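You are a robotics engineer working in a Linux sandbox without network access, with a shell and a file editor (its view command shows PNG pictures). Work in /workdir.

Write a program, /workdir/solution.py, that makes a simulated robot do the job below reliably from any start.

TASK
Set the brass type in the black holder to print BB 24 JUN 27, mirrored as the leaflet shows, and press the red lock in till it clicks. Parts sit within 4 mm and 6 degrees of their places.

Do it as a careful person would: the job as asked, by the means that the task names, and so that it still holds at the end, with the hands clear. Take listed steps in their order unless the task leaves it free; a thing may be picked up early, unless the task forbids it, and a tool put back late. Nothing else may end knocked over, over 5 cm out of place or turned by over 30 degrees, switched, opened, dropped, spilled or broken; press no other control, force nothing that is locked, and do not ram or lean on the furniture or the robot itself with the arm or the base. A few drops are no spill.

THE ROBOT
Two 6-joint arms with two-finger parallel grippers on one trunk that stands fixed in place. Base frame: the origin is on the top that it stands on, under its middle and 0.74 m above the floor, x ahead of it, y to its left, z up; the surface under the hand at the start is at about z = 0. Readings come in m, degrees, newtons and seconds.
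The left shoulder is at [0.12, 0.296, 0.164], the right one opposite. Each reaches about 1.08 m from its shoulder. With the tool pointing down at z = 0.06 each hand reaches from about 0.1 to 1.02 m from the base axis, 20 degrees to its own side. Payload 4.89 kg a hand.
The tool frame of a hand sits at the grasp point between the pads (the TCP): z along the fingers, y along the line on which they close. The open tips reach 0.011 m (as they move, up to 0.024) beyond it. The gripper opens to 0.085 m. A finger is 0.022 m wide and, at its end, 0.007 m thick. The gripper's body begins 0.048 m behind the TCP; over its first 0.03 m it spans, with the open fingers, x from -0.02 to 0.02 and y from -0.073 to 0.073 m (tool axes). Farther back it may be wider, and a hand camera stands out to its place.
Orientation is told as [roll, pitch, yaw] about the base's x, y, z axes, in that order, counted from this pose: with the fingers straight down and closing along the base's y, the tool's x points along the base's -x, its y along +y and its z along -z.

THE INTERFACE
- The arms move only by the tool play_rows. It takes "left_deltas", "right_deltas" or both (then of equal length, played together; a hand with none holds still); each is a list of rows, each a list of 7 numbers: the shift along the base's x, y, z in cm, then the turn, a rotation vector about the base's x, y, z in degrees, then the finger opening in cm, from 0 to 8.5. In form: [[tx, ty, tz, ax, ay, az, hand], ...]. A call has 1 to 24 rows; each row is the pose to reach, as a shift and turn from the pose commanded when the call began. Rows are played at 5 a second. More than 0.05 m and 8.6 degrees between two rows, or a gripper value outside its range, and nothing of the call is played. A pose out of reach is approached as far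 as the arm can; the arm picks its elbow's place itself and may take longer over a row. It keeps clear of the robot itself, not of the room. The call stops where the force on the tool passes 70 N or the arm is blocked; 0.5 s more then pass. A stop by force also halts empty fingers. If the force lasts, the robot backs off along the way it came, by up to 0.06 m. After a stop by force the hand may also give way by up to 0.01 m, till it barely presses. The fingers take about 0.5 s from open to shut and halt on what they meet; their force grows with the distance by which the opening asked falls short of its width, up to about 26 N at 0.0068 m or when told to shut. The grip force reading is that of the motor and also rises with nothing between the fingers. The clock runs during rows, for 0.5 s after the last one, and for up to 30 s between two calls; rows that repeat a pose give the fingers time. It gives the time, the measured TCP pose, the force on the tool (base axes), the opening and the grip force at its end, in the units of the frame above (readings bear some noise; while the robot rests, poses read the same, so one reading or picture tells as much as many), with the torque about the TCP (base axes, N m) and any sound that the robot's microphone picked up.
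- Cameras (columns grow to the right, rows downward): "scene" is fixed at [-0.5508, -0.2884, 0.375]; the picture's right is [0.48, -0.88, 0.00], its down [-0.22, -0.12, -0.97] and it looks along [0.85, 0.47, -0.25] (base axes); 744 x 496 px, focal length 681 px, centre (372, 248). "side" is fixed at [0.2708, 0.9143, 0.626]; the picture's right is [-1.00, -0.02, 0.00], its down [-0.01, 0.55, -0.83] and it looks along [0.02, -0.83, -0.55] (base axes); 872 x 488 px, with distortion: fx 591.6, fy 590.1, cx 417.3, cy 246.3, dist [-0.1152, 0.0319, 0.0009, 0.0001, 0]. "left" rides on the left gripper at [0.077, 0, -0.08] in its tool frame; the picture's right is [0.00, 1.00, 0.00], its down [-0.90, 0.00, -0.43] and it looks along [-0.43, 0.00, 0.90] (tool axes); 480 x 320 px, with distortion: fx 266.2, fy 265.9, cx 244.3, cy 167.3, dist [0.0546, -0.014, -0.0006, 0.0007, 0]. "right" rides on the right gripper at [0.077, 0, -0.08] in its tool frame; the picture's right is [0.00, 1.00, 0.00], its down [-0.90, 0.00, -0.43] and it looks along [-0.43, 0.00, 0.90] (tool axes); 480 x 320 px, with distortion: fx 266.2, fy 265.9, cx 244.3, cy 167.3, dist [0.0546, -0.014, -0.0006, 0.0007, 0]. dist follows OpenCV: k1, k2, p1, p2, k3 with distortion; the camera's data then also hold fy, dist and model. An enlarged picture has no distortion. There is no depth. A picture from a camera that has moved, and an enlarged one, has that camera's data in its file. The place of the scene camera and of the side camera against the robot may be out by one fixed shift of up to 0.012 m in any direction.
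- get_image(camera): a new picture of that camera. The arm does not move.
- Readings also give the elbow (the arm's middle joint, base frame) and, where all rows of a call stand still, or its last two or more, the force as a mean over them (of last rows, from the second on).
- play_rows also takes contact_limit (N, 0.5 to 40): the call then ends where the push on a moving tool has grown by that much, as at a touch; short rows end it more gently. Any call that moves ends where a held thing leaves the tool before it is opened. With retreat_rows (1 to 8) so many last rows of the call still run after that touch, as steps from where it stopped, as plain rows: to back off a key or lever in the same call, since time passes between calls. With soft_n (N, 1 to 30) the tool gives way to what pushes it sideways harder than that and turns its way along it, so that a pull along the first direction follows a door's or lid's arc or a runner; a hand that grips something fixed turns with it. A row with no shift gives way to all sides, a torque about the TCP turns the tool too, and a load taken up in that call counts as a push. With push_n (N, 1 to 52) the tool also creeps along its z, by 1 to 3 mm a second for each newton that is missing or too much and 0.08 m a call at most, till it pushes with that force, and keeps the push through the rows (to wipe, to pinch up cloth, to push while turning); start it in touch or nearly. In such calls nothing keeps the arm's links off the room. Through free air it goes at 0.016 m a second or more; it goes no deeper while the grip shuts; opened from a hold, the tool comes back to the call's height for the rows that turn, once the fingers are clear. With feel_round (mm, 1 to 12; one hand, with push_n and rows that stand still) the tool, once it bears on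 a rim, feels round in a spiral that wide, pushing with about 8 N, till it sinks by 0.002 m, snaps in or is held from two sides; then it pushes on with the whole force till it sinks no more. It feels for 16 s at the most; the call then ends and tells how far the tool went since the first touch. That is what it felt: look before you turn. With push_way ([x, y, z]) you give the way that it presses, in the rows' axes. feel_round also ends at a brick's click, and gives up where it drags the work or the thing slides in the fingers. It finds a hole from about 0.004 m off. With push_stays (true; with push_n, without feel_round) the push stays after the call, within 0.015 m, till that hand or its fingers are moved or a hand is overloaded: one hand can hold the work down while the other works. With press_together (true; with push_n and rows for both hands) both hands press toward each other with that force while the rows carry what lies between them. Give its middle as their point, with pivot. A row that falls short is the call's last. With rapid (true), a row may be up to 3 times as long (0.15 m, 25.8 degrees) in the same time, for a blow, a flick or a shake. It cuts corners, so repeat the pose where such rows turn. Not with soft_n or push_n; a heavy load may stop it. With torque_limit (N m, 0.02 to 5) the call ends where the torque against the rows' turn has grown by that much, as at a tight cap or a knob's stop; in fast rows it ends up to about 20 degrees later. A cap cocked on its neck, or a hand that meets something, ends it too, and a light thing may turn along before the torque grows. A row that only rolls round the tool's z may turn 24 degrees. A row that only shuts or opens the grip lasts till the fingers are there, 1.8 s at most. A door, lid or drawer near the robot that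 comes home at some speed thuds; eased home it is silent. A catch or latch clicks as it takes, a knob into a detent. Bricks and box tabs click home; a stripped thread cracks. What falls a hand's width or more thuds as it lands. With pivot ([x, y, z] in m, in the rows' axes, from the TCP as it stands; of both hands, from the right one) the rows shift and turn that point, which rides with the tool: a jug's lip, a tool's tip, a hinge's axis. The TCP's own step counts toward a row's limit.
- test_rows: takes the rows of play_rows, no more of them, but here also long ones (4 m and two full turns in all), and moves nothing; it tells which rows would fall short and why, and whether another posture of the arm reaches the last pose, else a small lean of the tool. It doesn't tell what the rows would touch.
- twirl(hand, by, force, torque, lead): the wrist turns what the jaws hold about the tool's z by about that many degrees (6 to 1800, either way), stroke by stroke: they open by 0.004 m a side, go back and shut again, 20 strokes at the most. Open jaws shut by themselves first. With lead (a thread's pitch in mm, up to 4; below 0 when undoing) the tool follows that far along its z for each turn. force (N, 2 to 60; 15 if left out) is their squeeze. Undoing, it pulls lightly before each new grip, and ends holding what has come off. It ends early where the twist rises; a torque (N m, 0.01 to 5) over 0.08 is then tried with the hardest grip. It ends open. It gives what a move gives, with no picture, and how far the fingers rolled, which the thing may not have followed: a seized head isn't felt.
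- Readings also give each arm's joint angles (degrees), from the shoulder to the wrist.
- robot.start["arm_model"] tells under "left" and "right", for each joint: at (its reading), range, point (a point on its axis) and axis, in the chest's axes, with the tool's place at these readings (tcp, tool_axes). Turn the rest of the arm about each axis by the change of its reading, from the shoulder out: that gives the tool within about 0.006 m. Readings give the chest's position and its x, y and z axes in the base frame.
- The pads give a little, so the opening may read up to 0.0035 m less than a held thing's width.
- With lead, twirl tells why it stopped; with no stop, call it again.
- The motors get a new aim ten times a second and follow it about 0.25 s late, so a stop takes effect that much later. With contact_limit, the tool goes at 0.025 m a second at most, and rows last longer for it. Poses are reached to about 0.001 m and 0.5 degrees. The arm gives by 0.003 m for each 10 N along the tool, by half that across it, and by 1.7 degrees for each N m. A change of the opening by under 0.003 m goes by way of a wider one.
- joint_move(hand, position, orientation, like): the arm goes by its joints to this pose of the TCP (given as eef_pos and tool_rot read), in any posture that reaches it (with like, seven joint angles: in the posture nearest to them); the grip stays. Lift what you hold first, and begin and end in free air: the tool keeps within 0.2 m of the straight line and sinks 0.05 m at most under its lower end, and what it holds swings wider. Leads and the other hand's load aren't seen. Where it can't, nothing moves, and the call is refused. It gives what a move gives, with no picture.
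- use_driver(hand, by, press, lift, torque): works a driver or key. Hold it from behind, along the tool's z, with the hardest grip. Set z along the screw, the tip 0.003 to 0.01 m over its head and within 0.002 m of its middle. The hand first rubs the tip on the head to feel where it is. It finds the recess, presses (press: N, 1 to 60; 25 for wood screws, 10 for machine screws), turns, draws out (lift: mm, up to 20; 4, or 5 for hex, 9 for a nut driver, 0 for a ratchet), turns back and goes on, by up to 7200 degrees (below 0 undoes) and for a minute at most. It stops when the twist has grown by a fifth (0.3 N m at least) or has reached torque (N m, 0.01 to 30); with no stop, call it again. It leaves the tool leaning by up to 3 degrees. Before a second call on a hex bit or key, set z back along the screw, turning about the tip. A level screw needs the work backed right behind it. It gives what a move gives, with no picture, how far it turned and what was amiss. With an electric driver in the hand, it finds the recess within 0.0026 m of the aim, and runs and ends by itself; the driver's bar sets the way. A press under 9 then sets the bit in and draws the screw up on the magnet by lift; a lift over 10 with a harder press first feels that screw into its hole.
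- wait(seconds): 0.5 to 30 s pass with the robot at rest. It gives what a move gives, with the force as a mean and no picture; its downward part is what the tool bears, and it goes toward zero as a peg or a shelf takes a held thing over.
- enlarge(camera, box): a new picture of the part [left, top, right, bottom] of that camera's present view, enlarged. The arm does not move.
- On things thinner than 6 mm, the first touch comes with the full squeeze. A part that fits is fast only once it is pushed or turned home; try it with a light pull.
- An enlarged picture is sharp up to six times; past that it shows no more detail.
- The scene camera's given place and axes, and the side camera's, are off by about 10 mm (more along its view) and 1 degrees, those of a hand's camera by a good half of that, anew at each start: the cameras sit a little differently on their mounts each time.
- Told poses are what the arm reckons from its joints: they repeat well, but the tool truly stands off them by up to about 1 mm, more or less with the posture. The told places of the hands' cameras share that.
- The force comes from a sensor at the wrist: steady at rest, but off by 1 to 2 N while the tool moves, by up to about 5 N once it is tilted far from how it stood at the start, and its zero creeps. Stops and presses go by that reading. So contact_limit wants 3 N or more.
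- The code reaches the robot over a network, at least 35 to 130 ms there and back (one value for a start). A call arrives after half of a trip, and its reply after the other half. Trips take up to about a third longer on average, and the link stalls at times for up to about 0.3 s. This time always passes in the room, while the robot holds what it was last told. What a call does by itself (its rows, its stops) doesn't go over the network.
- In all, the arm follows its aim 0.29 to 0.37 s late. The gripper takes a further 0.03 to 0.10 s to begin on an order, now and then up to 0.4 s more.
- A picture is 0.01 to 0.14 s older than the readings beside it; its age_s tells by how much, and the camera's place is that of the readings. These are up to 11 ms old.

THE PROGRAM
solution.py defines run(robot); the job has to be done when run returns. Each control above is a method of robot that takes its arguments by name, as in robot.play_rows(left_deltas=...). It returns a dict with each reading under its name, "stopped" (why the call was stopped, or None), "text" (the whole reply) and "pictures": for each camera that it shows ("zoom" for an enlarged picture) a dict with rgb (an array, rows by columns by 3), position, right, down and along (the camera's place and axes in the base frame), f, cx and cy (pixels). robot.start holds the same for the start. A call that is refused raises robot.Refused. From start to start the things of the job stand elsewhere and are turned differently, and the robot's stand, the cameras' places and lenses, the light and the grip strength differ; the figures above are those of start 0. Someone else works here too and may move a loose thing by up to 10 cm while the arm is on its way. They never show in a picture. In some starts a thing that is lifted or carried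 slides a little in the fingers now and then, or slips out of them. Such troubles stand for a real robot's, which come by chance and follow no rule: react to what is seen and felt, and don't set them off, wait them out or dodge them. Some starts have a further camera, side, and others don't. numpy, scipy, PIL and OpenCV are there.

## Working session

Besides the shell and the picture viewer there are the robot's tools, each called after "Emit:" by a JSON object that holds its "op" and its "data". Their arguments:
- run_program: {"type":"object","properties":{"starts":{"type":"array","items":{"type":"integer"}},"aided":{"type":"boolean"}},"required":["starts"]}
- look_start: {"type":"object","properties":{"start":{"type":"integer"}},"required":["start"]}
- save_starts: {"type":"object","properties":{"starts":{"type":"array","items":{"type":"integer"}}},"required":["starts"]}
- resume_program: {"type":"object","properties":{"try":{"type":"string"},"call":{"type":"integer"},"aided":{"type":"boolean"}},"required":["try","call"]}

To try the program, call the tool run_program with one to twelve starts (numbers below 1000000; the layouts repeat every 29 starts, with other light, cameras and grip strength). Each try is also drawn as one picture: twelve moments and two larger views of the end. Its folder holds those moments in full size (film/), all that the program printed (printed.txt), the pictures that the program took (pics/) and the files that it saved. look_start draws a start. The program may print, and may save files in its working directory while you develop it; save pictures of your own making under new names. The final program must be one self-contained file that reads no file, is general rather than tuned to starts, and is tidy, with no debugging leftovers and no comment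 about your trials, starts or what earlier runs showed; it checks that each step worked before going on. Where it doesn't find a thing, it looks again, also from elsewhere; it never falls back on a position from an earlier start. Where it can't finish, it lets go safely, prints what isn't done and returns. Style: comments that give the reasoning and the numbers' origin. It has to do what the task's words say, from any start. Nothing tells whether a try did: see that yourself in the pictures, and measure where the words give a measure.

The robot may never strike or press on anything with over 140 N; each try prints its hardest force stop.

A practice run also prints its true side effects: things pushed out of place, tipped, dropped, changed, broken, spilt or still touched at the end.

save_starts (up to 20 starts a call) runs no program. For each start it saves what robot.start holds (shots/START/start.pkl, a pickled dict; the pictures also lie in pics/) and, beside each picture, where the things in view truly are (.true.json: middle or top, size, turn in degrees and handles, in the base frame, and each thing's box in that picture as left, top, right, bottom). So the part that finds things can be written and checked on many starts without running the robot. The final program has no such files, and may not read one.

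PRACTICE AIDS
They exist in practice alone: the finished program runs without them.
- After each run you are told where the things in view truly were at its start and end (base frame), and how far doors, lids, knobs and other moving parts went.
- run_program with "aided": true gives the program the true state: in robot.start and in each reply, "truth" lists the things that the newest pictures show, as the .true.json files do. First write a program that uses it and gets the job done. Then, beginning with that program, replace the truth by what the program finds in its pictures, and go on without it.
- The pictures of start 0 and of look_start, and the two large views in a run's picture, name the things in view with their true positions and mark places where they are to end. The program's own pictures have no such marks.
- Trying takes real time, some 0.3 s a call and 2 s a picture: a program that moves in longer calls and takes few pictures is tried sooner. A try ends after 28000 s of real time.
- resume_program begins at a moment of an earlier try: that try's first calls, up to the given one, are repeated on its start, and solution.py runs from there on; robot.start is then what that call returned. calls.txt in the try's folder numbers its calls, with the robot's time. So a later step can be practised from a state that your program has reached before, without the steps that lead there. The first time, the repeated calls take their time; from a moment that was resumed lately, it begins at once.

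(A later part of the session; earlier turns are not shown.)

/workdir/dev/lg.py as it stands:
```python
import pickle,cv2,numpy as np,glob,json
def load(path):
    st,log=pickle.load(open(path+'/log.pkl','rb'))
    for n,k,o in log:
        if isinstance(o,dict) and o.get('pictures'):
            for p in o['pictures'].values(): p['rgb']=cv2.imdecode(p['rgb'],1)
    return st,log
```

```bash
cd /workdir; cat src/2_view.py; cat src/5_bench.py
```

```text
# ---------------------------------------------------------------------------------------
# Pictures and edge fitting
# ---------------------------------------------------------------------------------------

def camera_pose(picture):
    axes = np.stack([picture["right"], picture["down"], picture["along"]], axis=1)
    return pose_of(picture["position"], Rotation.from_matrix(axes).as_rotvec())


def paint(image, pixels, value=1):
    """Fill the convex hull of these pixel positions, to a sixteenth of a pixel."""
    fine = np.clip(np.asarray(pixels) * 16, -1e6, 1e6).round().astype(np.int32)
    cv2.fillConvexPoly(image, cv2.convexHull(fine), value, shift=4)
    return image


class Camera:
    """A hand camera: its told mount on the tool, and what calibration adds to that."""

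    def __init__(self, picture, tool):
        self.mount = inverse(tool) @ camera_pose(picture)
        self.f, self.centre = picture["f"], np.array([picture["cx"], picture["cy"]])
        self.size = np.array(picture["rgb"].shape[1::-1])
        self.error = np.zeros(6)
        self.balance = np.ones(3)

    def learn_colour_cast(self, rgb):
        """The brighter half of a wide view is nearly all bare table, which is grey."""
        light = rgb.mean(axis=2)
        table = np.median(rgb[(light >= np.median(light)) & (light < 245)], axis=0)
        if np.isfinite(table).all():
            self.balance = table.mean() / np.maximum(table, 1)


class View:
    """An enlarged, and so undistorted, picture from a hand camera."""

    def __init__(self, picture, camera, opening, load=None):
        self.rgb = picture["rgb"]
        self.f = picture["f"]
        self.centre = np.array([picture["cx"], picture["cy"]]) - 0.5
        self.camera, self.opening, self.load = camera, opening, load
        self.told = camera_pose(picture)
        self.tool = self.told @ inverse(camera.mount)

    @property
    def eye(self):
        return nudged(self.told, self.camera.error)

    @property
    def colour(self):
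        return (self.rgb * self.camera.balance).astype(np.float32)

    def project(self, points, eye=None):
        seen = apply(inverse(self.eye if eye is None else eye), points)
        return seen[..., :2] / np.maximum(seen[..., 2:], 0.01) * self.f + self.centre

    def ground(self, pixels, z):
        """Where the rays through these pixels meet the level z."""
        eye, flat = self.eye, (np.asarray(pixels, float) - self.centre) / self.f
        rays = flat @ eye[:3, :2].T + eye[:3, 2]
        return eye[:3, 3] + rays * (z - eye[2, 3]) / np.minimum(rays[..., 2:], -0.05)

    @property
    def light(self):
        """Brightness without blue, in which brass stands out best from its black strokes."""
        return self.colour[..., :2].mean(axis=2)

    def pixel_size(self, points):
        return np.linalg.norm(points - self.eye[:3, 3], axis=-1) / self.f

    def sight(self, point):
        """The direction from a point to the camera."""
        way = self.eye[:3, 3] - point
        return way / np.linalg.norm(way)

    def facing(self, pose):
        """The sine of the angle at which the camera looks onto a part's top."""
        return self.sight(pose[:3, 3]) @ pose[:3, 2]

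    def blank(self):
        return np.zeros(self.rgb.shape[:2], np.uint8)

    def silhouette(self, pose, size):
        return paint(self.blank(), self.project(apply(pose, corners(size))))

    def fingers(self):
        """The pixels that the camera's own fingers, their links and their load may cover."""
        mask = self.blank()
        if self.load:
            mask |= self.silhouette(self.tool @ self.load.pose, SIZE[self.load.kind] + 3 * MM)
        for finger in finger_sections(self.opening, 1.5 * MM):
            for pair in pairwise(finger):
                paint(mask, self.project(apply(self.tool, np.vstack(pair))))
        return mask

    def shows(self, points):
        """Whether all these points lie in the picture and clear of the fingers."""
        cols, rows = self.project(points).round().astype(int).T
        inside = (cols >= 0) & (rows >= 0) & (cols < self.rgb.shape[1]) & (rows < self.rgb.shape[0])
        return bool(inside.all() and not self.fingers()[rows, cols].any())

    def flatten(self, image, pose, half, step):
        """The image as it lies on a pose's x-y plane: x runs with the columns, y with the rows."""
        cols, rows = np.round(np.asarray(half) / step).astype(int)
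        to_plane = [[step, 0, -cols * step], [0, step, -rows * step], [0, 0, 0], [0, 0, 1]]
        lens = [[self.f, 0, self.centre[0]], [0, self.f, self.centre[1]], [0, 0, 1]]
        warp = lens @ (inverse(self.eye) @ pose)[:3] @ to_plane
        return cv2.warpPerspective(image, warp, (2 * cols + 1, 2 * rows + 1),
                                   flags=cv2.INTER_LINEAR | cv2.WARP_INVERSE_MAP)


def grid(half, step):
    """The x and y of each pixel of a flattened image."""
    counts = np.round(np.asarray(half) / step).astype(int)
    return np.stack(np.meshgrid(*[np.arange(-n, n + 1) * step for n in counts]), axis=-1)


# How a model edge shows: as a mix of red, green and blue that grows outwards across it.
# With ANY, it shows as a change of colour in whatever direction.
DARK, RED, BRASS, ANY = (0.5, 0.5, 0.0), (-1.0, 0.5, 0.5), (0.25, -1.0, 0.75), (0.0, 0.0, 0.0)


def edge(start, end, inner, mix, spacing):
    """Samples along a straight edge, as rows of point, direction, inner point and mix."""
    length = np.linalg.norm(end - start)
    shares = np.linspace(0.12, 0.88, max(3, int(length / spacing)))
    return np.array([[*(start + share * (end - start)), *(end - start) / length, *inner, *mix]
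                     for share in shares])


def prism_edges(ends, eye, contour_mix, crease_mix, spacing):
    """The edges of a prism that show from eye. Blunt creases don't."""
    sides = np.roll(ends[0], -1, axis=0) - ends[0]
    normals = np.cross([0, 1, 0], sides) / np.linalg.norm(sides, axis=1, keepdims=True)
    facing = np.sum((eye - ends[0]) * normals, axis=1) > 0
    caps = eye[1] < ends[0, 0, 1], eye[1] > ends[1, 0, 1]
    edges = []
    for i in range(len(sides)):
        edges += [(end[i - 1], end[i], facing[i - 1], cap) for end, cap in zip(ends, caps)]
        if facing[i - 1] != facing[i] or normals[i - 1] @ normals[i] < 0.7:
            edges.append((*ends[:, i], facing[i - 1], facing[i]))
    return np.vstack([edge(start, end, ends.mean(axis=(0, 1)), mix, spacing)
                      for start, end, *faces in edges
                      if (mix := (None, contour_mix, crease_mix)[sum(faces)])])


def block_edges(eye):
    """The holder's black block against its grey plate."""
    profile = outline([(-BLOCK[0], PLATE_TOP), (BLOCK[0], RIM)], 0)[:, :2]
    return prism_edges(prism(profile, BLOCK[1]), eye, DARK, None, 3 * MM)


def holder_edges(eye):
    """The block, the red marks, the label and the screws' sockets."""
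    found = [block_edges(eye)]
    for box, z, mix, spacing in [(MARKS[0], MARK_TOP, RED, MM), (MARKS[1], MARK_TOP, RED, MM),
                                 (LABEL, PLATE_TOP, ANY, 4 * MM)]:
        ring = outline(box, z)
        found += [edge(ring[i - 1], ring[i], ring.mean(axis=0), mix, spacing) for i in range(4)]
    for screw, angle in product(SCREWS, np.arange(12) * 30 * DEG):
        out = np.array([np.cos(angle), np.sin(angle), 0])
        found.append([*(screw + 1.7 * MM * out), -out[1], out[0], 0, *screw, *DARK])
    return np.vstack(found)


@lru_cache(None)
def draw_glyphs(kind, step, margin=0.0):
    """A slug's face, less a margin: 1 on the strokes, 0 on brass."""
    points = grid(SIZE[kind][:2] / 2 - margin, step)
    nearest = np.full(points.shape[:2], np.inf)
    for index, letter in enumerate(kind):
        shift = ((len(kind) - 1) / 2 - index) * LETTER_PITCH
        for stroke in FONT[letter]:
            line = (np.array(stroke) + [shift, 0]) * FONT_UNIT
            for a, b in zip(line, line[1:]):
                share = np.clip((points - a) @ (b - a) / ((b - a) @ (b - a)), 0, 1)
                gap = np.linalg.norm(points - a - share[..., None] * (b - a), axis=-1)
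                nearest = np.minimum(nearest, gap)
    return np.clip((STROKE / 2 - nearest) / step + 0.5, 0, 1).astype(np.float32)


@lru_cache(None)
def glyph_contour(kind):
    """Points about 1 mm apart round the strokes, and the outward normals there."""
    step = 0.1 * MM
    face = ndimage.gaussian_filter(draw_glyphs(kind, step), 1.5)
    rings = cv2.findContours((face > 0.5).astype(np.uint8), cv2.RETR_LIST,
                             cv2.CHAIN_APPROX_NONE)[0]
    pixels = np.vstack([ring[::9, 0] for ring in rings])
    at = tuple(pixels.T[::-1])
    slope = np.stack([g[at] for g in np.gradient(face)[::-1]], axis=1)
    steepness = np.linalg.norm(slope, axis=1, keepdims=True)
    normals = -slope / steepness
    exact = pixels + normals * (face[at][:, None] - 0.5) / steepness
    return (exact - (np.array(face.shape[::-1]) - 1) / 2) * step, normals


def glyph_edges(kind, eye):
    """A stroke's flank is black too, so on the eye's side the edge lies at its foot."""
    points, normals = glyph_contour(kind)
    facing = np.sum((eye[:2] - points) * normals, axis=1) > 0
    z, flat = SIZE[kind][2] / 2 - RELIEF * facing, np.zeros(len(points))
    return np.column_stack([points, z, -normals[:, 1], normals[:, 0], flat,
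                            points - normals * MM, z, np.tile(DARK, (len(points), 1))])


def part_edges(kind, eye):
    if kind == LOCK:
        return prism_edges(body(kind), eye, RED, ANY, MM)
    edges = prism_edges(body(kind), eye, BRASS, ANY, MM)
    if eye[2] > LEGIBLE * np.linalg.norm(eye):
        return np.vstack([edges, glyph_edges(kind, eye)])
    # At a lower angle the strokes hide each other, and the face's contour behind them.
    top = body(kind)[..., 2].max()
    return edges[(eye[2] < top) | (edges[:, 2] < top - 0.1 * MM) | ~edges[:, 9:].any(axis=1)]


class Matches:
    """Where a model's edges really lie in a view, sought within reach of a guessed pose."""

    def __init__(self, view, pose, model, reach, hidden):
        edges = model(apply(inverse(pose), view.eye[:3, 3]))
        at, ahead, inner = (view.project(apply(pose, points)) for points in
                            (edges[:, :3], edges[:, :3] + MM * edges[:, 3:6], edges[:, 6:9]))
        along = (ahead - at) / np.linalg.norm(ahead - at, axis=1, keepdims=True)
        across = along[:, ::-1] * [1, -1]
        across *= np.where(np.sum((at - inner) * across, axis=1) < 0, -1, 1)[:, None]
        scale = view.pixel_size(apply(pose, edges[:, :3]))
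        span = max(2.0, reach / np.median(scale))

        # Colour profiles across each edge, in half pixels, each the mean of three lines.
        steps = np.arange(-int(2 * span) - 6, int(2 * span) + 7) / 2
        lines = (at[:, None] + steps[:, None] * across[:, None]).astype(np.float32)
        colour = view.colour
        profiles = np.mean([cv2.remap(colour, lines + (shift * along[:, None]).astype(np.float32),
                                      None, cv2.INTER_LINEAR) for shift in (-1, 0, 1)], axis=0)
        slopes = 2 * ndimage.gaussian_filter1d(profiles, 2.0, axis=1, order=1)
        mix = edges[:, None, 9:]
        strength = np.where(mix.any(axis=2), np.sum(slopes * mix, axis=2),
                            np.linalg.norm(slopes, axis=2) / np.sqrt(3))

        # The strongest step wins, with a lean to the nearer one.
        peaks = (strength >= np.roll(strength, 1, 1)) & (strength >= np.roll(strength, -1, 1))
        favour = np.where(np.abs(steps) <= span, 1 - 0.5 * (steps / span) ** 2, 0)
        best = np.clip(np.argmax(strength * peaks * favour, axis=1), 1, len(steps) - 2)
        before, top, after = (strength[np.arange(len(best)), best + i] for i in (-1, 0, 1))
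        fraction = 0.25 * (before - after) / np.minimum(before - 2 * top + after, -1e-6)
        offset = steps[best] + np.clip(fraction, -0.25, 0.25)

        shown = cv2.remap(1 - hidden, lines[:, [len(steps) // 2]], None, cv2.INTER_NEAREST) > 0
        inside = np.all((lines[:, [0, -1]] > 1) & (lines[:, [0, -1]] < view.camera.size - 2),
                        axis=(1, 2))
        visible = inside & shown[:, 0]
        good = visible & (top > 1.5) & (np.abs(steps[best]) <= span)   # 1.5: above the grain
        self.view, self.sought = view, int(visible.sum())
        self.points, self.across, self.scale = edges[good, :3], across[good], scale[good]
        self.found = (at + offset[:, None] * across)[good]

    def misfit(self, pose, eye=None):
        """For each edge sample, how far the model at this pose lies from it."""
        miss = self.view.project(apply(pose, self.points), eye) - self.found
        return np.sum(miss * self.across, axis=1) * self.scale

    def agreement(self, pose):
        """The share of the edges in sight that fit to within 0.3 mm or one pixel."""
        fits = np.abs(self.misfit(pose)) < np.maximum(0.3 * MM, self.scale)
        return fits.sum() / max(self.sought, 20)


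def solve(misfit, spread, tolerance, start=None):
    """The step that fits best, where each of its numbers is expected within its spread.

    Edges that miss by much more than the tolerance count less and less (Cauchy weights),
    since shadows, glints and other things also make edges.
    """
    spread = np.asarray(spread, float)
    units = np.zeros(len(spread)) if start is None else start / spread
    for _ in range(6):
        miss = misfit(units * spread)
        slopes = np.stack([(misfit((units + 0.01 * axis) * spread) - miss) / 0.01
                           for axis in np.eye(len(spread))], axis=1)
        weights = 1 / (tolerance ** 2 + miss ** 2) / 4   # neighbouring samples err alike
        units -= np.linalg.solve(slopes.T @ (slopes * weights[:, None]) + np.eye(len(spread)),
                                 slopes.T @ (miss * weights) + units)
    return units * spread


def fit(view, guess, model, spread, reaches, hidden):
    """Refine a pose on its edges. Gives the pose and the share of edges that agree."""
    step = np.zeros(6)
    for reach in reaches:
        matches = Matches(view, nudged(guess, step), model, reach, hidden)
        step = solve(lambda s: matches.misfit(nudged(guess, s)), spread, reach / 5, step)
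    pose = nudged(guess, step)
    return pose, matches.agreement(pose)


# ---------------------------------------------------------------------------------------
# What is known of the table, and ways over it
# ---------------------------------------------------------------------------------------

# The robot's camera mast with its foot and bracket. The robot's own checks leave the
# hand cameras out, so it is kept clear of here.
MAST = [(pose_of((0, 0, 0.043)), (0.092, 0.092, 0.086)),
        (pose_of((-0.026, 0, 0.095)), (0.19, 0.056, 0.022)),
        (pose_of((-0.06, 0, 0.45)), (0.16, 0.04, 0.7))]

# A map of the table before the robot: its middle, half sizes and cell size.
MAP = level(0.32, 0, 0, 0), (0.22, 0.36), 5 * MM


def above(tool, height=CARRY):
    return raised(tool, max(0, height - tool[2, 3]))


def same_place(a, b):
    """Whether two sightings are of one part: the middles of two are 16 mm apart or more."""
    return between(a, b)[0] < 12 * MM


def face_down(tool):
    """The most upright way to set a part down from this grip.

    The tool may lean by 55 degrees for it: some face of a box always lies within that.
    """
    return next(face for face in FACES if (face @ tool)[2, 2] < -np.cos(55 * DEG))


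def rolls_needed(face):
    """The quarter turns that stand a part up from this face."""
    return round(1 - face[2, 2])


@dataclass
class Grip:
    tool: np.ndarray   # in the part's frame
    width: float
    narrowest: float   # fingers that close further than this have not got the part
    regrips: int       # how often the part has to be put down before it can go into the pocket
    awkwardness: float

    @property
    def opening(self):
        return round(self.width + 9 * MM, 3)   # parts may stand as little as 16 mm apart


def grips(part):
    """All the ways to take a part as it lies.

    Leaning grips reach parts near the robot. A part that is taken with a lean of 45
    degrees and put down with the opposite lean has been rolled onto its next face.
    """
    face = resting_face(part.pose)
    size = np.abs(face[:3, :3]) @ SIZE[part.kind]
    for lean, quarter in product(np.array([0, 15, -15, 30, -30, 45, -45, 60, -60]) * DEG, range(4)):
        length, width = size[quarter % 2], size[1 - quarter % 2]
        rolls = abs(lean) > 40 * DEG
        # The tips go 12.5 mm deep, which keeps them above the rims of the pocket and of the
        # trays; a small lean dips their lower corner by 3 mm, so they go that much less.
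        depth = (9.5 if lean and not rolls else 12.5) * MM
        # That corner also stays 3.5 mm off the ground, before and after a roll.
        up = max(size[2] - depth, (3.5 + 11 * abs(np.sin(lean))) * MM) - size[2] / 2
        aside = max(length - depth, (3.5 + 11 * np.cos(lean)) * MM) - length / 2
        aside *= np.sign(lean) * rolls
        # The pocket needs a grip from straight above and across the 28 mm, in which the
        # 22 mm wide fingers stay 2 mm clear of the part that was set before.
        plain = face is FACES[0] and lean == 0 and quarter % 2 == 0
        along = max(0, 13 * MM - size[0] / 2) * plain
        tool = (inverse(face) @ level(along, 0, up, quarter * 90 * DEG)
                @ tool_at((aside, 0, 0), 0, lean) @ pose_of((0, 0, -tip_reach(width))))
        regrips = 0 if plain else 1 + rolls_needed(face_down(tool))
        yield Grip(tool, width, width - PAD_GIVE, regrips, abs(lean))


def pinches(part):
    """Last resorts for a part that lies askew in the pocket or close among others.

    The fingers come straight down and take it by whatever edges they meet; it may turn as
    they close. Deep grips that are square to it hold best.
    """
    top = apply(part.pose, corners(SIZE[part.kind]))[:, 2].max()
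    step = 4 * MM
    heights = np.arange(RIM + 1.2 * MM - 4 * step, top - 3 * MM, step)   # one just clears the rim
    for z, turn, along in product(heights, np.arange(0, 360, 30) * DEG, (0, -5 * MM, 5 * MM)):
        tips = level(*part.pose[:2, 3], z, resting_yaw(part.pose) + turn)
        width = np.abs(tips[:3, 1] @ part.pose[:3, :3]) @ SIZE[part.kind]
        tool = inverse(part.pose) @ tips @ tool_at((along, 0, tip_reach(0)))
        yield Grip(tool, width, SIZE["2"][0] - PAD_GIVE, regrips=4,
                   awkwardness=z / step + 2 * abs(np.sin(2 * turn)))


class Bench:
    """The things on the table, as last seen."""

    def __init__(self):
        self.holder = self.leaflet = None
        self.loose, self.placed = [], []   # placed: the row so far
        self.bare = np.zeros(grid(*MAP[1:]).shape[:2], np.uint8)

    @property
    def parts(self):
        return self.loose + self.placed

    @property
    def missing(self):
        """The kinds of which the row needs more than are known."""
        known = [part.kind for part in self.parts]
        return [kind for kind in SIZE if known.count(kind) < ROW.count(kind)]

    def note(self, part):
        """Take in a sighting. It replaces what stood there, or the oldest of its kind."""
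        self.loose = [other for other in self.loose if not same_place(other.pose, part.pose)]
        self.loose.append(part)
        alike = [other for other in self.parts if other.kind == part.kind]
        if len(alike) > max(1, ROW.count(part.kind)):
            self.loose.remove(alike[0])

    def in_holder(self, point):
        """A point's place along the holder, or None if it is not over the black block."""
        local = apply(inverse(self.holder), point)
        return local[0] if np.all(np.abs(local[:2]) < BLOCK) else None

    def floor(self, point):
        """The level under a point: the pocket's floor, else between table and tray floor."""
        return TRAY_FLOOR / 2 if self.in_holder(point) is None else FLOOR

    def hidden(self, view, parts):
        """The pixels that the fingers, the leaflet or these parts take up."""
        width, depth, height = LEAFLET
        section = [(0, 0), (height / np.tan(LEAFLET_SLOPE), height), (depth, 0)]
        leaflet = [(x, y, z) for x in (-width / 2, width / 2) for y, z in section]
        mask = paint(view.fingers(), view.project(apply(self.leaflet, leaflet)))
        for part in parts:
            mask |= view.silhouette(part.pose, SIZE[part.kind] + 3 * MM)
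        return mask

    def explained(self, view, parts):
        """The hidden pixels and those of the holder's red marks."""
        mask = self.hidden(view, parts)
        for mark in MARKS:
            ring = outline(mark + [[-2 * MM], [2 * MM]], MARK_TOP)
            paint(mask, view.project(apply(self.holder, ring)))
        return mask

    def distances(self, points, parts):
        """How far each point is from the leaflet, the mast, the holder and these parts."""
        # The leaflet and the mast are known to some 4 mm, the rest to a millimetre.
        x, y, z = np.moveaxis(apply(inverse(self.leaflet), points), -1, 0)
        front = z * np.cos(LEAFLET_SLOPE) - y * np.sin(LEAFLET_SLOPE)
        width, depth, height = LEAFLET
        leaflet = np.max([front, np.abs(x) - width / 2, y - depth, z - height], axis=0)
        gaps = [leaflet - 4 * MM] + [box_distance(points, *box) - 4 * MM for box in MAST]
        block = box_distance(points, self.holder, (*2 * BLOCK, 2 * RIM))
        pocket = box_distance(points, raised(self.holder, FLOOR + 0.1), (*2 * POCKET, 0.2))
        plate = self.holder @ pose_of((*PLATE.mean(axis=0), 0))
        gaps += [np.maximum(block, -pocket),
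                 box_distance(points, plate, (*np.ptp(PLATE, axis=0), 2 * SCREWS[0, 2]))]
        gaps += [box_distance(points, part.pose, SIZE[part.kind]) for part in parts]
        return np.min(gaps, axis=0)

    def in_sight(self, view, pose, points):
        """Which of these points on a part have nothing else in front of them."""
        others = [part for part in self.parts if not same_place(part.pose, pose)]
        ray = np.arange(3, 45, 2)[:, None] * MM * view.sight(pose[:3, 3])
        return self.distances(apply(pose, points)[:, None] + ray, others).min(axis=1) > 0

    def room(self, arm, way, opening, ignore=None, load=None):
        """The clearance of a hand along a way, with its load if that is given."""
        balls = []
        for pose in arm.path(way, shift=0.012):
            balls.append(arm.hull(pose, opening))
            if load is not None:
                held = apply(pose @ load.pose, corners(SIZE[load.kind]))
                balls.append(np.pad(held, [(0, 0), (0, 1)]))
        points, radii = np.vstack(balls)[:, :3], np.vstack(balls)[:, 3]
        others = [part for part in self.parts if part is not ignore]
        return np.min(np.minimum(self.distances(points, others), points[:, 2]) - radii)

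    def route(self, arm, goal, then=()):
        """The lowest clear way to the goal, from which the arm can go on as told; or None.

        It leads straight there, or turns the hand over the holder, where there is most room.
        """
        def room(way):
            return self.room(arm, way, arm.grip or arm.opening, load=arm.load)

        margin = min(2 * MM, room([above(arm.aim)]) - 0.2 * MM)   # a tight spot may be left
        if room([goal]) < margin:
            return None
        for height in (CARRY, 0.2, HIGH):
            up, down = above(arm.aim, height), above(goal, height)
            middle = [pose_of((*(self.holder - pose)[:2, 3], 0)) @ pose for pose in (up, down)]
            for way in ([up, down, goal], [up, *middle, down, goal], [up, middle[1], down, goal]):
                if room(way) > margin and arm.reaches([*way, *then]):
                    return way
        return None

    def free_spots(self, near):
        """Places on the bare table with room for a part and the fingers, the best first."""
        middle, half, step = MAP
        points = apply(middle, np.pad(grid(half, step), [(0, 0), (0, 0), (0, 1)]))[::4, ::4]
        bare = cv2.distanceTransform(np.pad(self.bare, 1), cv2.DIST_L2, 3)[1:-1, 1:-1] * step
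        room = 0.034   # the longest slug needs 26 mm round its middle
        spots = points[np.minimum(bare[::4, ::4], self.distances(points, self.parts)) > room]
        # Near the holder both arms reach straight down.
        return sorted(spots, key=lambda point: np.linalg.norm(point[:2] - self.holder[:2, 3])
                      + 0.3 * np.linalg.norm(point[:2] - near[:2, 3]))
```

```bash
cd /workdir; cat dev/show.py; ls runs | tail -15; cat dev/calls.py; cat mk.sh
```

```text
from env import *
ims=[]
for a in sys.argv[2:]:
    r,c=a.split(':');V={v.call:v for v in views('/workdir/runs/'+r)}
    for k in c.split(','):
        im=V[int(k)].rgb[...,::-1].copy();cv2.putText(im,r[4:]+':'+k,(4,14),0,.45,(255,0,0),1);ims.append(im)
tile(ims,int(sys.argv[1]))
042_start2006
042_start2010
042_start2014
043_start60
043_start61
043_start63
043_start64
043_start66
043_start71
044_start73
044_start74
044_start75
044_start76
044_start77
044_start79
import sys;sys.path.insert(0,'/workdir/dev')
from lg import load
import numpy as np
st,log=load(sys.argv[1]);a,b=int(sys.argv[2]),int(sys.argv[3])
for i,(n,k,o) in enumerate(log):
    if not a<=i+1<=b:continue
    if not isinstance(o,dict):print(i+1,n,o);continue
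    if n=='play_rows':
        h='left' if 'left_deltas' in k else 'right';r=k[h+'_deltas']
        print(i+1,'play',h[0],len(r),np.round(r[-1],1).tolist(),{x:y for x,y in k.items() if 'deltas' not in x},'->',o[h+'_eef_pos'],o[h+'_tool_rot'],o[h+'_opening'],o[h+'_wrist_force'],'t',o['time'],(o['stopped'] or '')[:70],[l for l in o['text'].split('\n') if 'heard' in l] or '')
    elif n=='enlarge':print(i+1,n,k['camera'],np.round(k['box']).tolist())
    elif n=='test_rows':print(i+1,n,o['text'][:int(sys.argv[4]) if len(sys.argv)>4 else 60].replace('\n',' '))
    else:print(i+1,n,k)
#!/bin/sh
# build solution.py: "dev" keeps the debugging lines and the recorder
cd /workdir
if [ "$1" = dev ]; then cat src/*.py dev/rec.py > solution.py
else cat src/*.py | grep -v '# DEV$' | python3 -c "import sys,re;print(re.sub(r'\n{4,}','\n\n\n',sys.stdin.read()),end='')" > solution.py; fi
python3 -c "import solution" && rm -rf __pycache__
```

```bash
cd /workdir/dev; python3 calls.py ../runs/044_start79 600 670 | cut -c1-220 | grep -v test_rows; python3 show.py 2 044_start79:625,661,662,665
```

```text
601 play r 8 [0.9, 3.1, 0.0, -0.1, 0.0, 55.5, 0.0] {} -> [0.4173, -0.0902, 0.0948] [-0.2, 0.1, 60.1] 0.0299 [1.3, -0.8, -1.2] t 714.3  
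602 enlarge right [69.0, 0.0, 403.0, 223.0]
603 play r 2 [-1.7, -3.0, 0.0, 0.0, 0.0, -0.0, 0.0] {} -> [0.4, -0.1199, 0.0949] [-0.2, 0.1, 60.0] 0.0299 [1.2, 0.2, -1.5] t 715.5  
604 play r 12 [-0.0, -0.0, -4.8, 0.0, 0.0, -0.0, 0.0] {'contact_limit': 4.0} -> [0.4002, -0.1204, 0.0476] [-0.2, 0.1, 60.0] 0.0299 [1.2, 0.3, -1.7] t 718.6  
605 play r 14 [-0.0, 0.0, -1.3, 0.0, 0.0, -0.0, 0.0] {'contact_limit': 4.0} -> [0.4001, -0.1206, 0.0393] [-0.2, 0.1, 60.0] 0.0299 [1.2, -0.2, -1.1] t 721.4 stopped in row 11 (right hand): the force on the tool changed by
606 play r 4 [0.0, 0.0, 0.0, 0.0, 0.0, 0.0, 3.8] {} -> [0.4001, -0.1206, 0.0393] [-0.2, 0.1, 60.0] 0.0383 [0.7, -0.4, 1.0] t 722.9  
607 play r 2 [0.0, 0.0, 5.6, -0.0, -0.0, 0.0, 3.8] {} -> [0.3997, -0.1206, 0.0946] [-0.1, 0.0, 60.0] 0.0383 [0.5, -0.4, 0.0] t 724.2  
609 play r 7 [0.9, 1.5, 0.0, -38.9, 22.5, -0.0, 3.9] {} -> [0.4081, -0.1052, 0.0947] [0.0, 45.0, 60.1] 0.0383 [0.7, 1.1, 1.6] t 726.6  
610 enlarge right [187.0, 206.0, 295.0, 278.0]
611 enlarge right [102.0, 131.0, 386.0, 320.0]
612 play r 1 [0.0, -0.4, 0.0, -0.0, 0.0, -0.3, 3.9] {} -> [0.4084, -0.1088, 0.0947] [0.0, 45.1, 59.6] 0.0383 [0.8, 1.3, 2.2] t 727.7  
613 play r 16 [0.0, -0.0, -6.3, 0.0, -0.0, 0.0, 3.9] {'contact_limit': 4.0} -> [0.4085, -0.109, 0.0321] [0.0, 45.2, 59.6] 0.0383 [1.1, 1.1, 2.5] t 731.6  
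614 enlarge right [155.0, 176.0, 325.0, 289.0]
615 play r 2 [-0.0, 0.1, -0.1, 0.1, -0.1, 0.2, 3.9] {'contact_limit': 4.0} -> [0.4087, -0.1079, 0.0313] [0.0, 45.1, 59.6] 0.0383 [0.7, 1.1, 1.8] t 732.9  
616 play r 4 [0.0, 0.0, 0.0, -0.0, -0.0, 0.0, 0.0] {} -> [0.4086, -0.1077, 0.0312] [0.0, 45.1, 60.1] 0.0299 [1.0, 1.6, 0.6] t 734.6  
617 play r 3 [0.0, 0.0, 6.4, -0.0, 0.0, 0.0, 0.0] {} -> [0.4085, -0.108, 0.0946] [0.0, 45.1, 60.1] 0.0299 [0.7, 1.4, -0.3] t 735.9  
619 play r 13 [-0.9, 1.5, 2.5, 87.7, -23.6, 23.6, 0.0] {} -> [0.4002, -0.0932, 0.1197] [-0.1, -45.1, 90.3] 0.0 [1.4, 0.3, -0.5] t 739.9 stopped in row 13 (right hand): the held thing left the tool; the comm 
620 play r 4 [0.0, 0.0, 0.0, 0.0, -0.0, 0.0, 0.8] {} -> [0.4002, -0.0932, 0.1197] [-0.1, -45.1, 90.3] 0.0081 [1.9, -0.2, -0.4] t 741.6  
621 play r 1 [0.0, 0.0, 0.0, 0.0, 0.0, 0.0, 0.8] {} -> [0.4002, -0.0932, 0.1197] [-0.1, -45.1, 90.3] 0.0081 [1.7, -0.2, -0.6] t 742.5  
622 play r 4 [0.0, 0.0, 0.0, -0.0, 0.0, -0.0, 8.5] {} -> [0.4002, -0.0932, 0.1197] [-0.1, -45.1, 90.3] 0.0853 [1.8, -0.5, -0.2] t 744.6  
624 play r 6 [0.0, 0.0, 10.0, -45.0, -0.0, 0.0, 8.5] {} -> [0.4001, -0.093, 0.2201] [0.0, -0.1, 90.1] 0.0853 [0.0, -0.6, -0.4] t 746.6  
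625 enlarge right [0.0, 0.0, 480.0, 320.0]
626 enlarge right [190.0, 0.0, 334.0, 96.0]
628 play r 20 [0.8, -3.1, -8.9, 2.9, -14.7, -157.4, 8.5] {} -> [0.4081, -0.1241, 0.1305] [-0.1, -10.7, -67.8] 0.0853 [0.7, 0.0, 0.0] t 751.9  
629 play r 9 [0.3, -1.2, -3.9, -4.4, 0.7, -63.2, 8.5] {} -> [0.4114, -0.1366, 0.0927] [0.0, -15.0, -130.9] 0.0853 [0.7, 0.1, 1.6] t 754.4  
630 enlarge right [103.0, 100.0, 377.0, 283.0]
632 play r 10 [-3.9, 0.8, -0.0, 0.0, 0.0, 60.0, 8.5] {} -> [0.3718, -0.1292, 0.0921] [-0.1, -15.0, -70.7] 0.0853 [0.9, -0.1, 0.4] t 757.2  
633 enlarge right [125.0, 109.0, 381.0, 280.0]
635 play r 10 [-2.6, -3.0, -0.0, 0.0, -0.0, 60.0, 8.5] {} -> [0.3456, -0.1595, 0.0922] [0.1, -15.0, -10.9] 0.0853 [1.4, 0.3, 0.2] t 760.1  
636 enlarge right [108.0, 115.0, 350.0, 277.0]
638 play r 10 [1.3, -3.8, -0.0, -0.0, -0.0, 60.0, 8.5] {} -> [0.3588, -0.1972, 0.092] [0.0, -15.0, 49.0] 0.0853 [0.1, -0.2, -1.2] t 763.0  
639 enlarge right [102.0, 99.0, 379.0, 284.0]
641 play r 10 [3.9, -0.8, 0.0, -0.0, 0.0, 60.0, 8.5] {} -> [0.398, -0.2046, 0.0919] [-0.1, -15.0, 109.0] 0.0853 [1.2, 0.2, 0.9] t 765.9  
642 enlarge right [126.0, 109.0, 382.0, 280.0]
644 play r 10 [2.6, 3.0, 0.0, -0.0, 0.0, 60.0, 8.5] {} -> [0.424, -0.1747, 0.0921] [0.1, -15.1, 169.1] 0.0853 [0.8, -0.3, 1.5] t 768.8  
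645 enlarge right [108.0, 115.0, 350.0, 276.0]
647 play r 20 [-2.7, -1.0, 0.4, -33.9, -3.4, -143.2, 8.5] {} -> [0.3969, -0.1844, 0.096] [-0.2, 10.5, 22.4] 0.0853 [1.0, 0.3, 0.3] t 773.7  
648 play r 18 [-2.5, -0.9, 0.1, 22.9, 21.5, -136.0, 8.5] {} -> [0.3721, -0.1932, 0.0975] [-0.1, 34.8, -116.1] 0.0853 [1.3, -0.3, -0.7] t 778.0  
649 enlarge right [88.0, 105.0, 400.0, 312.0]
651 play r 16 [-2.8, 9.3, 3.5, -35.3, -21.9, 111.7, 8.5] {} -> [0.3434, -0.1006, 0.1318] [0.1, -0.1, -0.1] 0.0853 [1.4, -0.4, 0.5] t 785.2  
652 enlarge right [75.0, 7.0, 408.0, 229.0]
653 enlarge right [293.0, 100.0, 414.0, 181.0]
654 enlarge right [269.0, 100.0, 390.0, 181.0]
655 enlarge right [226.0, 100.0, 347.0, 181.0]
656 enlarge right [174.0, 100.0, 295.0, 181.0]
657 enlarge right [148.0, 100.0, 269.0, 181.0]
658 enlarge right [112.0, 100.0, 233.0, 181.0]
660 play r 4 [2.6, -6.9, -3.7, -0.1, -26.8, 6.8, 3.9] {} -> [0.3691, -0.1693, 0.0949] [-1.6, -26.4, 7.2] 0.0391 [0.6, 0.7, -0.8] t 788.1  
661 enlarge right [171.0, 91.0, 317.0, 188.0]
662 enlarge right [119.0, 30.0, 386.0, 208.0]
663 play r 1 [0.6, -0.1, 0.0, 1.2, -0.7, 0.7, 3.9] {} -> [0.3752, -0.17, 0.0952] [-0.7, -27.7, 7.2] 0.0391 [0.5, -0.4, -0.8] t 789.3  
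664 play r 16 [-0.0, -0.0, -6.3, 0.0, 0.0, 0.0, 3.9] {'contact_limit': 4.0} -> [0.375, -0.1702, 0.0329] [-0.7, -27.6, 7.7] 0.0389 [-0.2, -0.1, -1.2] t 793.2  
665 enlarge right [156.0, 175.0, 324.0, 287.0]
666 play r 2 [0.0, 0.0, 6.3, -0.0, 0.0, -0.0, 3.9] {} -> [0.3752, -0.17, 0.0949] [-0.7, -27.7, 7.7] 0.0391 [0.9, 0.3, -1.6] t 794.4  
667 play r 4 [0.0, 0.0, 0.0, 0.0, -0.0, -0.0, 8.5] {} -> [0.3753, -0.1699, 0.0948] [-0.7, -27.7, 7.7] 0.0853 [0.6, -0.3, -1.6] t 796.1  
669 play r 5 [0.0, 0.0, 12.5, -3.0, 27.4, 0.1, 8.5] {} -> [0.3746, -0.17, 0.2205] [0.1, -0.1, 7.6] 0.0853 [1.0, 0.3, -0.2] t 798.1  
670 enlarge right [0.0, 0.0, 480.0, 320.0]
```

View /tmp/a.png

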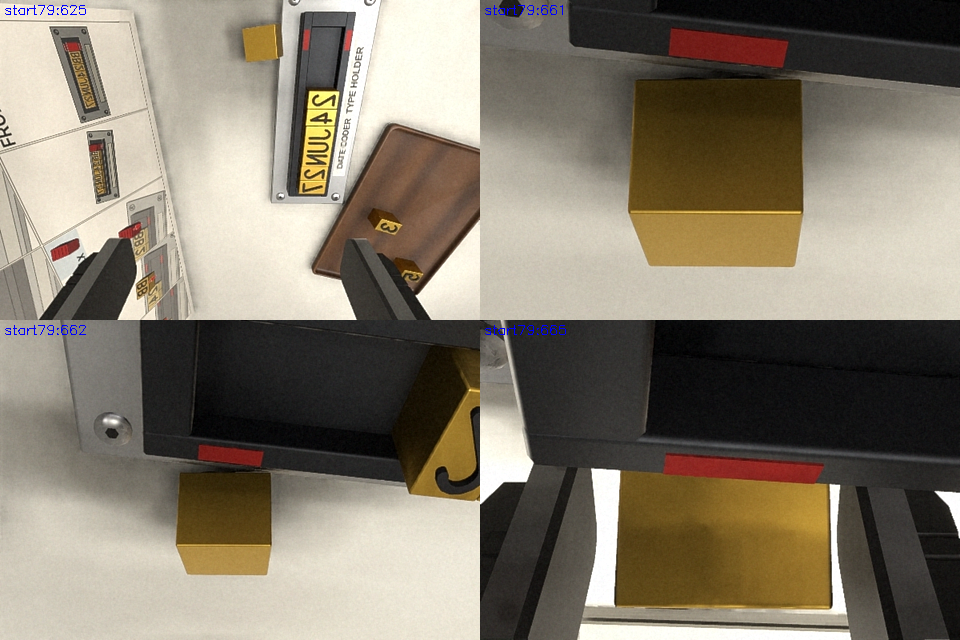

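```bash
cd /workdir/dev; cat env.py; cat rec.py; ls; grep -n "refind BB\|fallen BB\|beside\|pick BB" ../runs/044_start79/dev.txt | sed -n 1,40p | cut -c1-200
```

```text
import sys,glob,pickle,time
sys.path.insert(0,'/workdir/dev');sys.path.insert(0,'/workdir')
exec(''.join(open(f).read() for f in sorted(glob.glob('/workdir/src/*.py'))))
from lg import load
dbg=lambda *a:None
snapshot=lambda b:None
def unsnap(s):
    b=Bench();b.holder,b.leaflet=s[:2];b.loose=[Part(*p) for p in s[2]];b.placed=[Part(*p) for p in s[3]];return b
class REC:
    note=lambda *a:None
short={'best before':'BB','four':'4','seven':'7','two':'2','three':'3','five':'5','june':'JUN','july':'JUL','january':'JAN','type lock':'lock'}
def nm(t):
    n=t['name'].replace(' type slug','').replace('figure ','');return short.get(n,n)
def views(path):
    st,log=load(path);last=st
    tool=lambda r,h:tool_at(r[h+'_eef_pos'],*(np.array(r[h+'_tool_rot'])*DEG)[::-1])
    cams={h:Camera(st['pictures'][h],tool(st,h)) for h in('left','right')};V=[]
    for i,(n,k,o) in enumerate(log):
        if not isinstance(o,dict):continue
        if 'left_opening' in o:last=o
        if n=='enlarge':
            h=k['camera'];p=o['pictures']['zoom'];wide=k['box'][2]-k['box'][0]>479
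            if wide:cams[h].learn_colour_cast(p['rgb'])
            v=View(p,cams[h],last[h+'_opening']);v.hand=h;v.truth=o.get('truth');v.call=i+1;v.wide=wide;V.append(v)
    return V
def tile(ims,cols,out='/tmp/a.png'):
    ims=list(ims)+[ims[0]*0]*(-len(ims)%cols)
    cv2.imwrite(out,np.vstack([np.hstack(ims[i:i+cols]) for i in range(0,len(ims),cols)]))
def things(v):
    T=v.truth;return T['things'] if isinstance(T,dict) else T
def alltruth(V):
    return list({(t['name'],tuple(t['centre'])):t for v in V for t in things(v)}.values())
import re,ast
def cviews(run):
    """views with calibrated cameras; also holder per hand"""
    path='/workdir/runs/'+run;V=views(path);H={}
    for l in open(path+'/dev.txt'):
        m=re.match(r'\[\d+\] calibrated (\w+) [\d.]+ (\(.*?\)) (\(.*\))',l)
        if m:
            h,e=ast.literal_eval(m[2]),ast.literal_eval(m[3]);H[m[1]]=pose_of(np.array(h[0])*MM,np.array(h[1])*DEG)
            for v in V:
                if v.hand==m[1]:v.camera.error=np.r_[np.array(e[0])*MM,np.array(e[1])*DEG]
    return {v.call:v for v in V},H
def draw(v,pose,model,im=None,col=(0,255,0),S=2):
    if im is None: im=cv2.resize(v.rgb[...,::-1],None,fx=S,fy=S,interpolation=cv2.INTER_CUBIC)
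    e=model(apply(inverse(pose),v.eye[:3,3]))
    for p in v.project(apply(pose,e[:,:3])): cv2.circle(im,tuple(((p+.5)*S-.5).round().astype(int).tolist()),1,col,-1)
    return im


# ---- development only: record all calls ----
import pickle as _pk, time as _tm, traceback as _tb
_dbg=[]; _print=print
def dbg(*a): _dbg.append(f'[{len(REC.log)}] '+' '.join(map(str,a)))
def print(*a):
    dbg(*a)
    if not str(a[0]).endswith('is set.'): _print(*a)
def snapshot(b): return b.holder,b.leaflet,[(p.kind,p.pose) for p in b.loose],[(p.kind,p.pose) for p in b.placed]
class _Rec:
    def __init__(s, r): s._r=r; s.start=r.start; s.Refused=r.Refused; s.log=[]; s.notes=[]; s.t=0.
    def note(s,*a): s.notes.append((len(s.log),)+a)
    def __getattr__(s, n):
        f=getattr(s._r,n)
        def g(**k):
            try: out=f(**k)
            except s._r.Refused as e:
                print('REFUSED',n,e); s.log.append((n,k,('refused',str(e)))); raise
            o=dict(out)
            if o.get('pictures'):
                o['pictures']={c:dict(p,rgb=cv2.imencode('.png',p['rgb'])[1]) for c,p in o['pictures'].items()}
            s.log.append((n,k,o)); s.t=out.get('time',s.t)
            if n=='play_rows' and 'heard' in out['text']: dbg([l for l in out['text'].split('\n') if 'heard' in l])
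            return out
        return g
_run=run
def run(robot):
    global REC
    REC=r=_Rec(robot); t=_tm.process_time()
    if not {'left','right'}<=set(r.start.get('pictures') or ()):
        r.start=dict(r.start,arm_model={h:{'point':[[0.06,y,0]]} for h,y in (('left',.42),('right',-.42))},
                     pictures={h:robot.get_image(camera=h)['pictures'][h] for h in ('left','right')})
    try: _run(r)
    except Exception: dbg(_tb.format_exc()); _print(_tb.format_exc()[-260:])
    finally:
        st=dict(r.start); st['pictures']={k:v for k,v in st['pictures'].items() if k in('left','right')}
        open('dev.txt','w').write('\n'.join(_dbg)+'\n')
        _pk.dump(r.notes,open('notes.pkl','wb'))
        _pk.dump((st,r.log),open('log.pkl','wb')); print('calls',len(r.log),'cpu',round(_tm.process_time()-t,1),'time',r.t)
ba1.pkl
ba1.py
base.py
c1.py
c10.py
c11.py
c12.py
c13.py
c14.py
c15.py
c16.py
c17.py
c18.py
c2.py
c3.py
c4.py
c5.py
c6.py
c7.py
c8.py
c9.py
calls.py
chaos.py
chaos2.py
chaos3.py
chaos4.py
clear.py
d1.py
d2.py
ed.py
env.py
ex.py
exall.py
exp1.py
exp2.py
exp3.py
faces.pkl
final_038.py
g1.py
geo.py
lf.py
lg.py
o1.py
o2.py
rec.py
rf.py
show.py
src_029
src_038
st_at.py
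t1.py
t2.py
t3.py
t4.py
tr.sh
29:[91]   beside ([0.21, 0.46, -0.28], [-0.12, 0.29, -0.11]) z 0.2
41:[113]   beside ([0.52, 0.06, -0.25], [-0.06, 0.29, 0.19]) z -0.3
60:[162]   beside ([0.83, -0.22, -0.95], [-0.06, 0.09, 0.98]) z 13.7
68:[180]   beside ([-1.91, 0.17, 1.34], [-0.08, 0.01, 0.18]) z -3.6
76:[198]   beside ([-0.25, -0.02, -0.77], [0.11, 0.2, -0.02]) z -0.2
88:[219]   beside ([-0.38, 0.01, 0.23], [0.48, -0.25, -0.01]) z -0.9
105:[263]   beside ([-0.46, 0.06, 0.38], [-1.43, -0.05, -1.65]) z -0.7
113:[280]   beside ([-1.02, 0.65, 0.72], [-0.08, 0.39, -0.17]) z -0.7
125:[301]   beside ([-0.31, -0.05, -0.69], [-0.17, -0.2, -0.13]) z 5.0
137:[323]   beside ([-0.53, -0.02, -0.48], [0.18, 0.23, -0.04]) z -0.2
162:[378]   beside ([-0.32, -0.29, -2.03], [0.18, 0.51, 1.22]) z 17.3
184:[432]   beside ([-0.47, 0.21, -2.56], [-0.1, 0.69, -0.08]) z 2.8
192:[450]   beside ([0.35, 0.29, -0.97], [0.12, 0.0, -0.12]) z -3.6
200:[468]   beside ([-0.14, 0.14, -0.29], [0.17, 0.27, 0.09]) z 0.1
208:[482] pick BB right 0 0.0 0.028 3
209:[484]   refind BB 0.88 1.0 ([-0.16, -0.39, -0.39], [0.07, -0.02, 0.34])
211:[488]   refind BB 0.81 0.86 ([0.51, 0.05, -0.32], [-0.01, -0.27, 0.02])
212:[488]   beside ([0.59, 0.1, -0.48], [0.01, 0.13, 0.17]) z -0.8
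216:[530]   fallen BB 7 [0.46, 0.55, 0.72, 0.75, 0.86]
218:[530]   fallen BB ([324.66, -148.76, 33.46], [-45.56, 43.61, -76.97]) [0.84 0.06 0.53]
230:[539]   refind BB score 0.27 7
231:[540] pick BB right 4 6.8 0.0369 3
232:[542]   refind BB 0.65 0.82 ([0.17, 0.16, 0.78], [-0.21, 0.92, -0.86])
234:[546]   refind BB 0.79 0.78 ([-0.05, -0.11, -0.21], [0.13, 0.25, 0.82])
235:[546]   beside ([0.27, 0.13, -0.19], [-0.1, 0.89, -0.17]) z 14.5
240:[580]   fallen BB 6 [0.46, 0.46, 0.57, 0.57, 0.79]
242:[580]   fallen BB ([408.43, -120.3, 13.32], [-71.49, 65.73, -65.73]) [1.   0.08 0.  ]
254:[589]   refind BB score 0.42 BB
255:[590] pick BB right 2 0.0 0.03 3
256:[592]   refind BB 0.99 0.85 ([0.57, -0.67, 0.02], [0.13, 0.16, 0.02])
258:[596]   refind BB 0.99 0.94 ([-0.26, 0.47, -0.01], [-0.07, 0.1, -0.02])
259:[596]   beside ([-0.28, 0.19, -1.08], [0.2, -0.14, -0.36]) z -0.5
263:[608] pick BB right 1 0.79 0.03 3
264:[610]   refind BB 0.94 0.73 ([1.78, -0.15, -3.15], [-0.01, 0.31, 0.0])
266:[614]   refind BB 0.82 1.0 ([-0.49, 0.97, 0.96], [0.11, -0.22, -0.01])
267:[614]   beside ([1.34, -0.55, 0.25], [-0.23, 0.3, 0.21]) z -0.8
272:[649]   fallen BB 7 [0.41, 0.41, 0.59, 0.59, 0.68]
274:[649]   fallen BB ([381.08, -168.65, 15.91], [-112.03, -124.68, 21.63]) [-0.31 -0.06 -0.95]
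286:[658]   refind BB score 0.42 BB
287:[659] pick BB right 2 0.79 0.03 3
```

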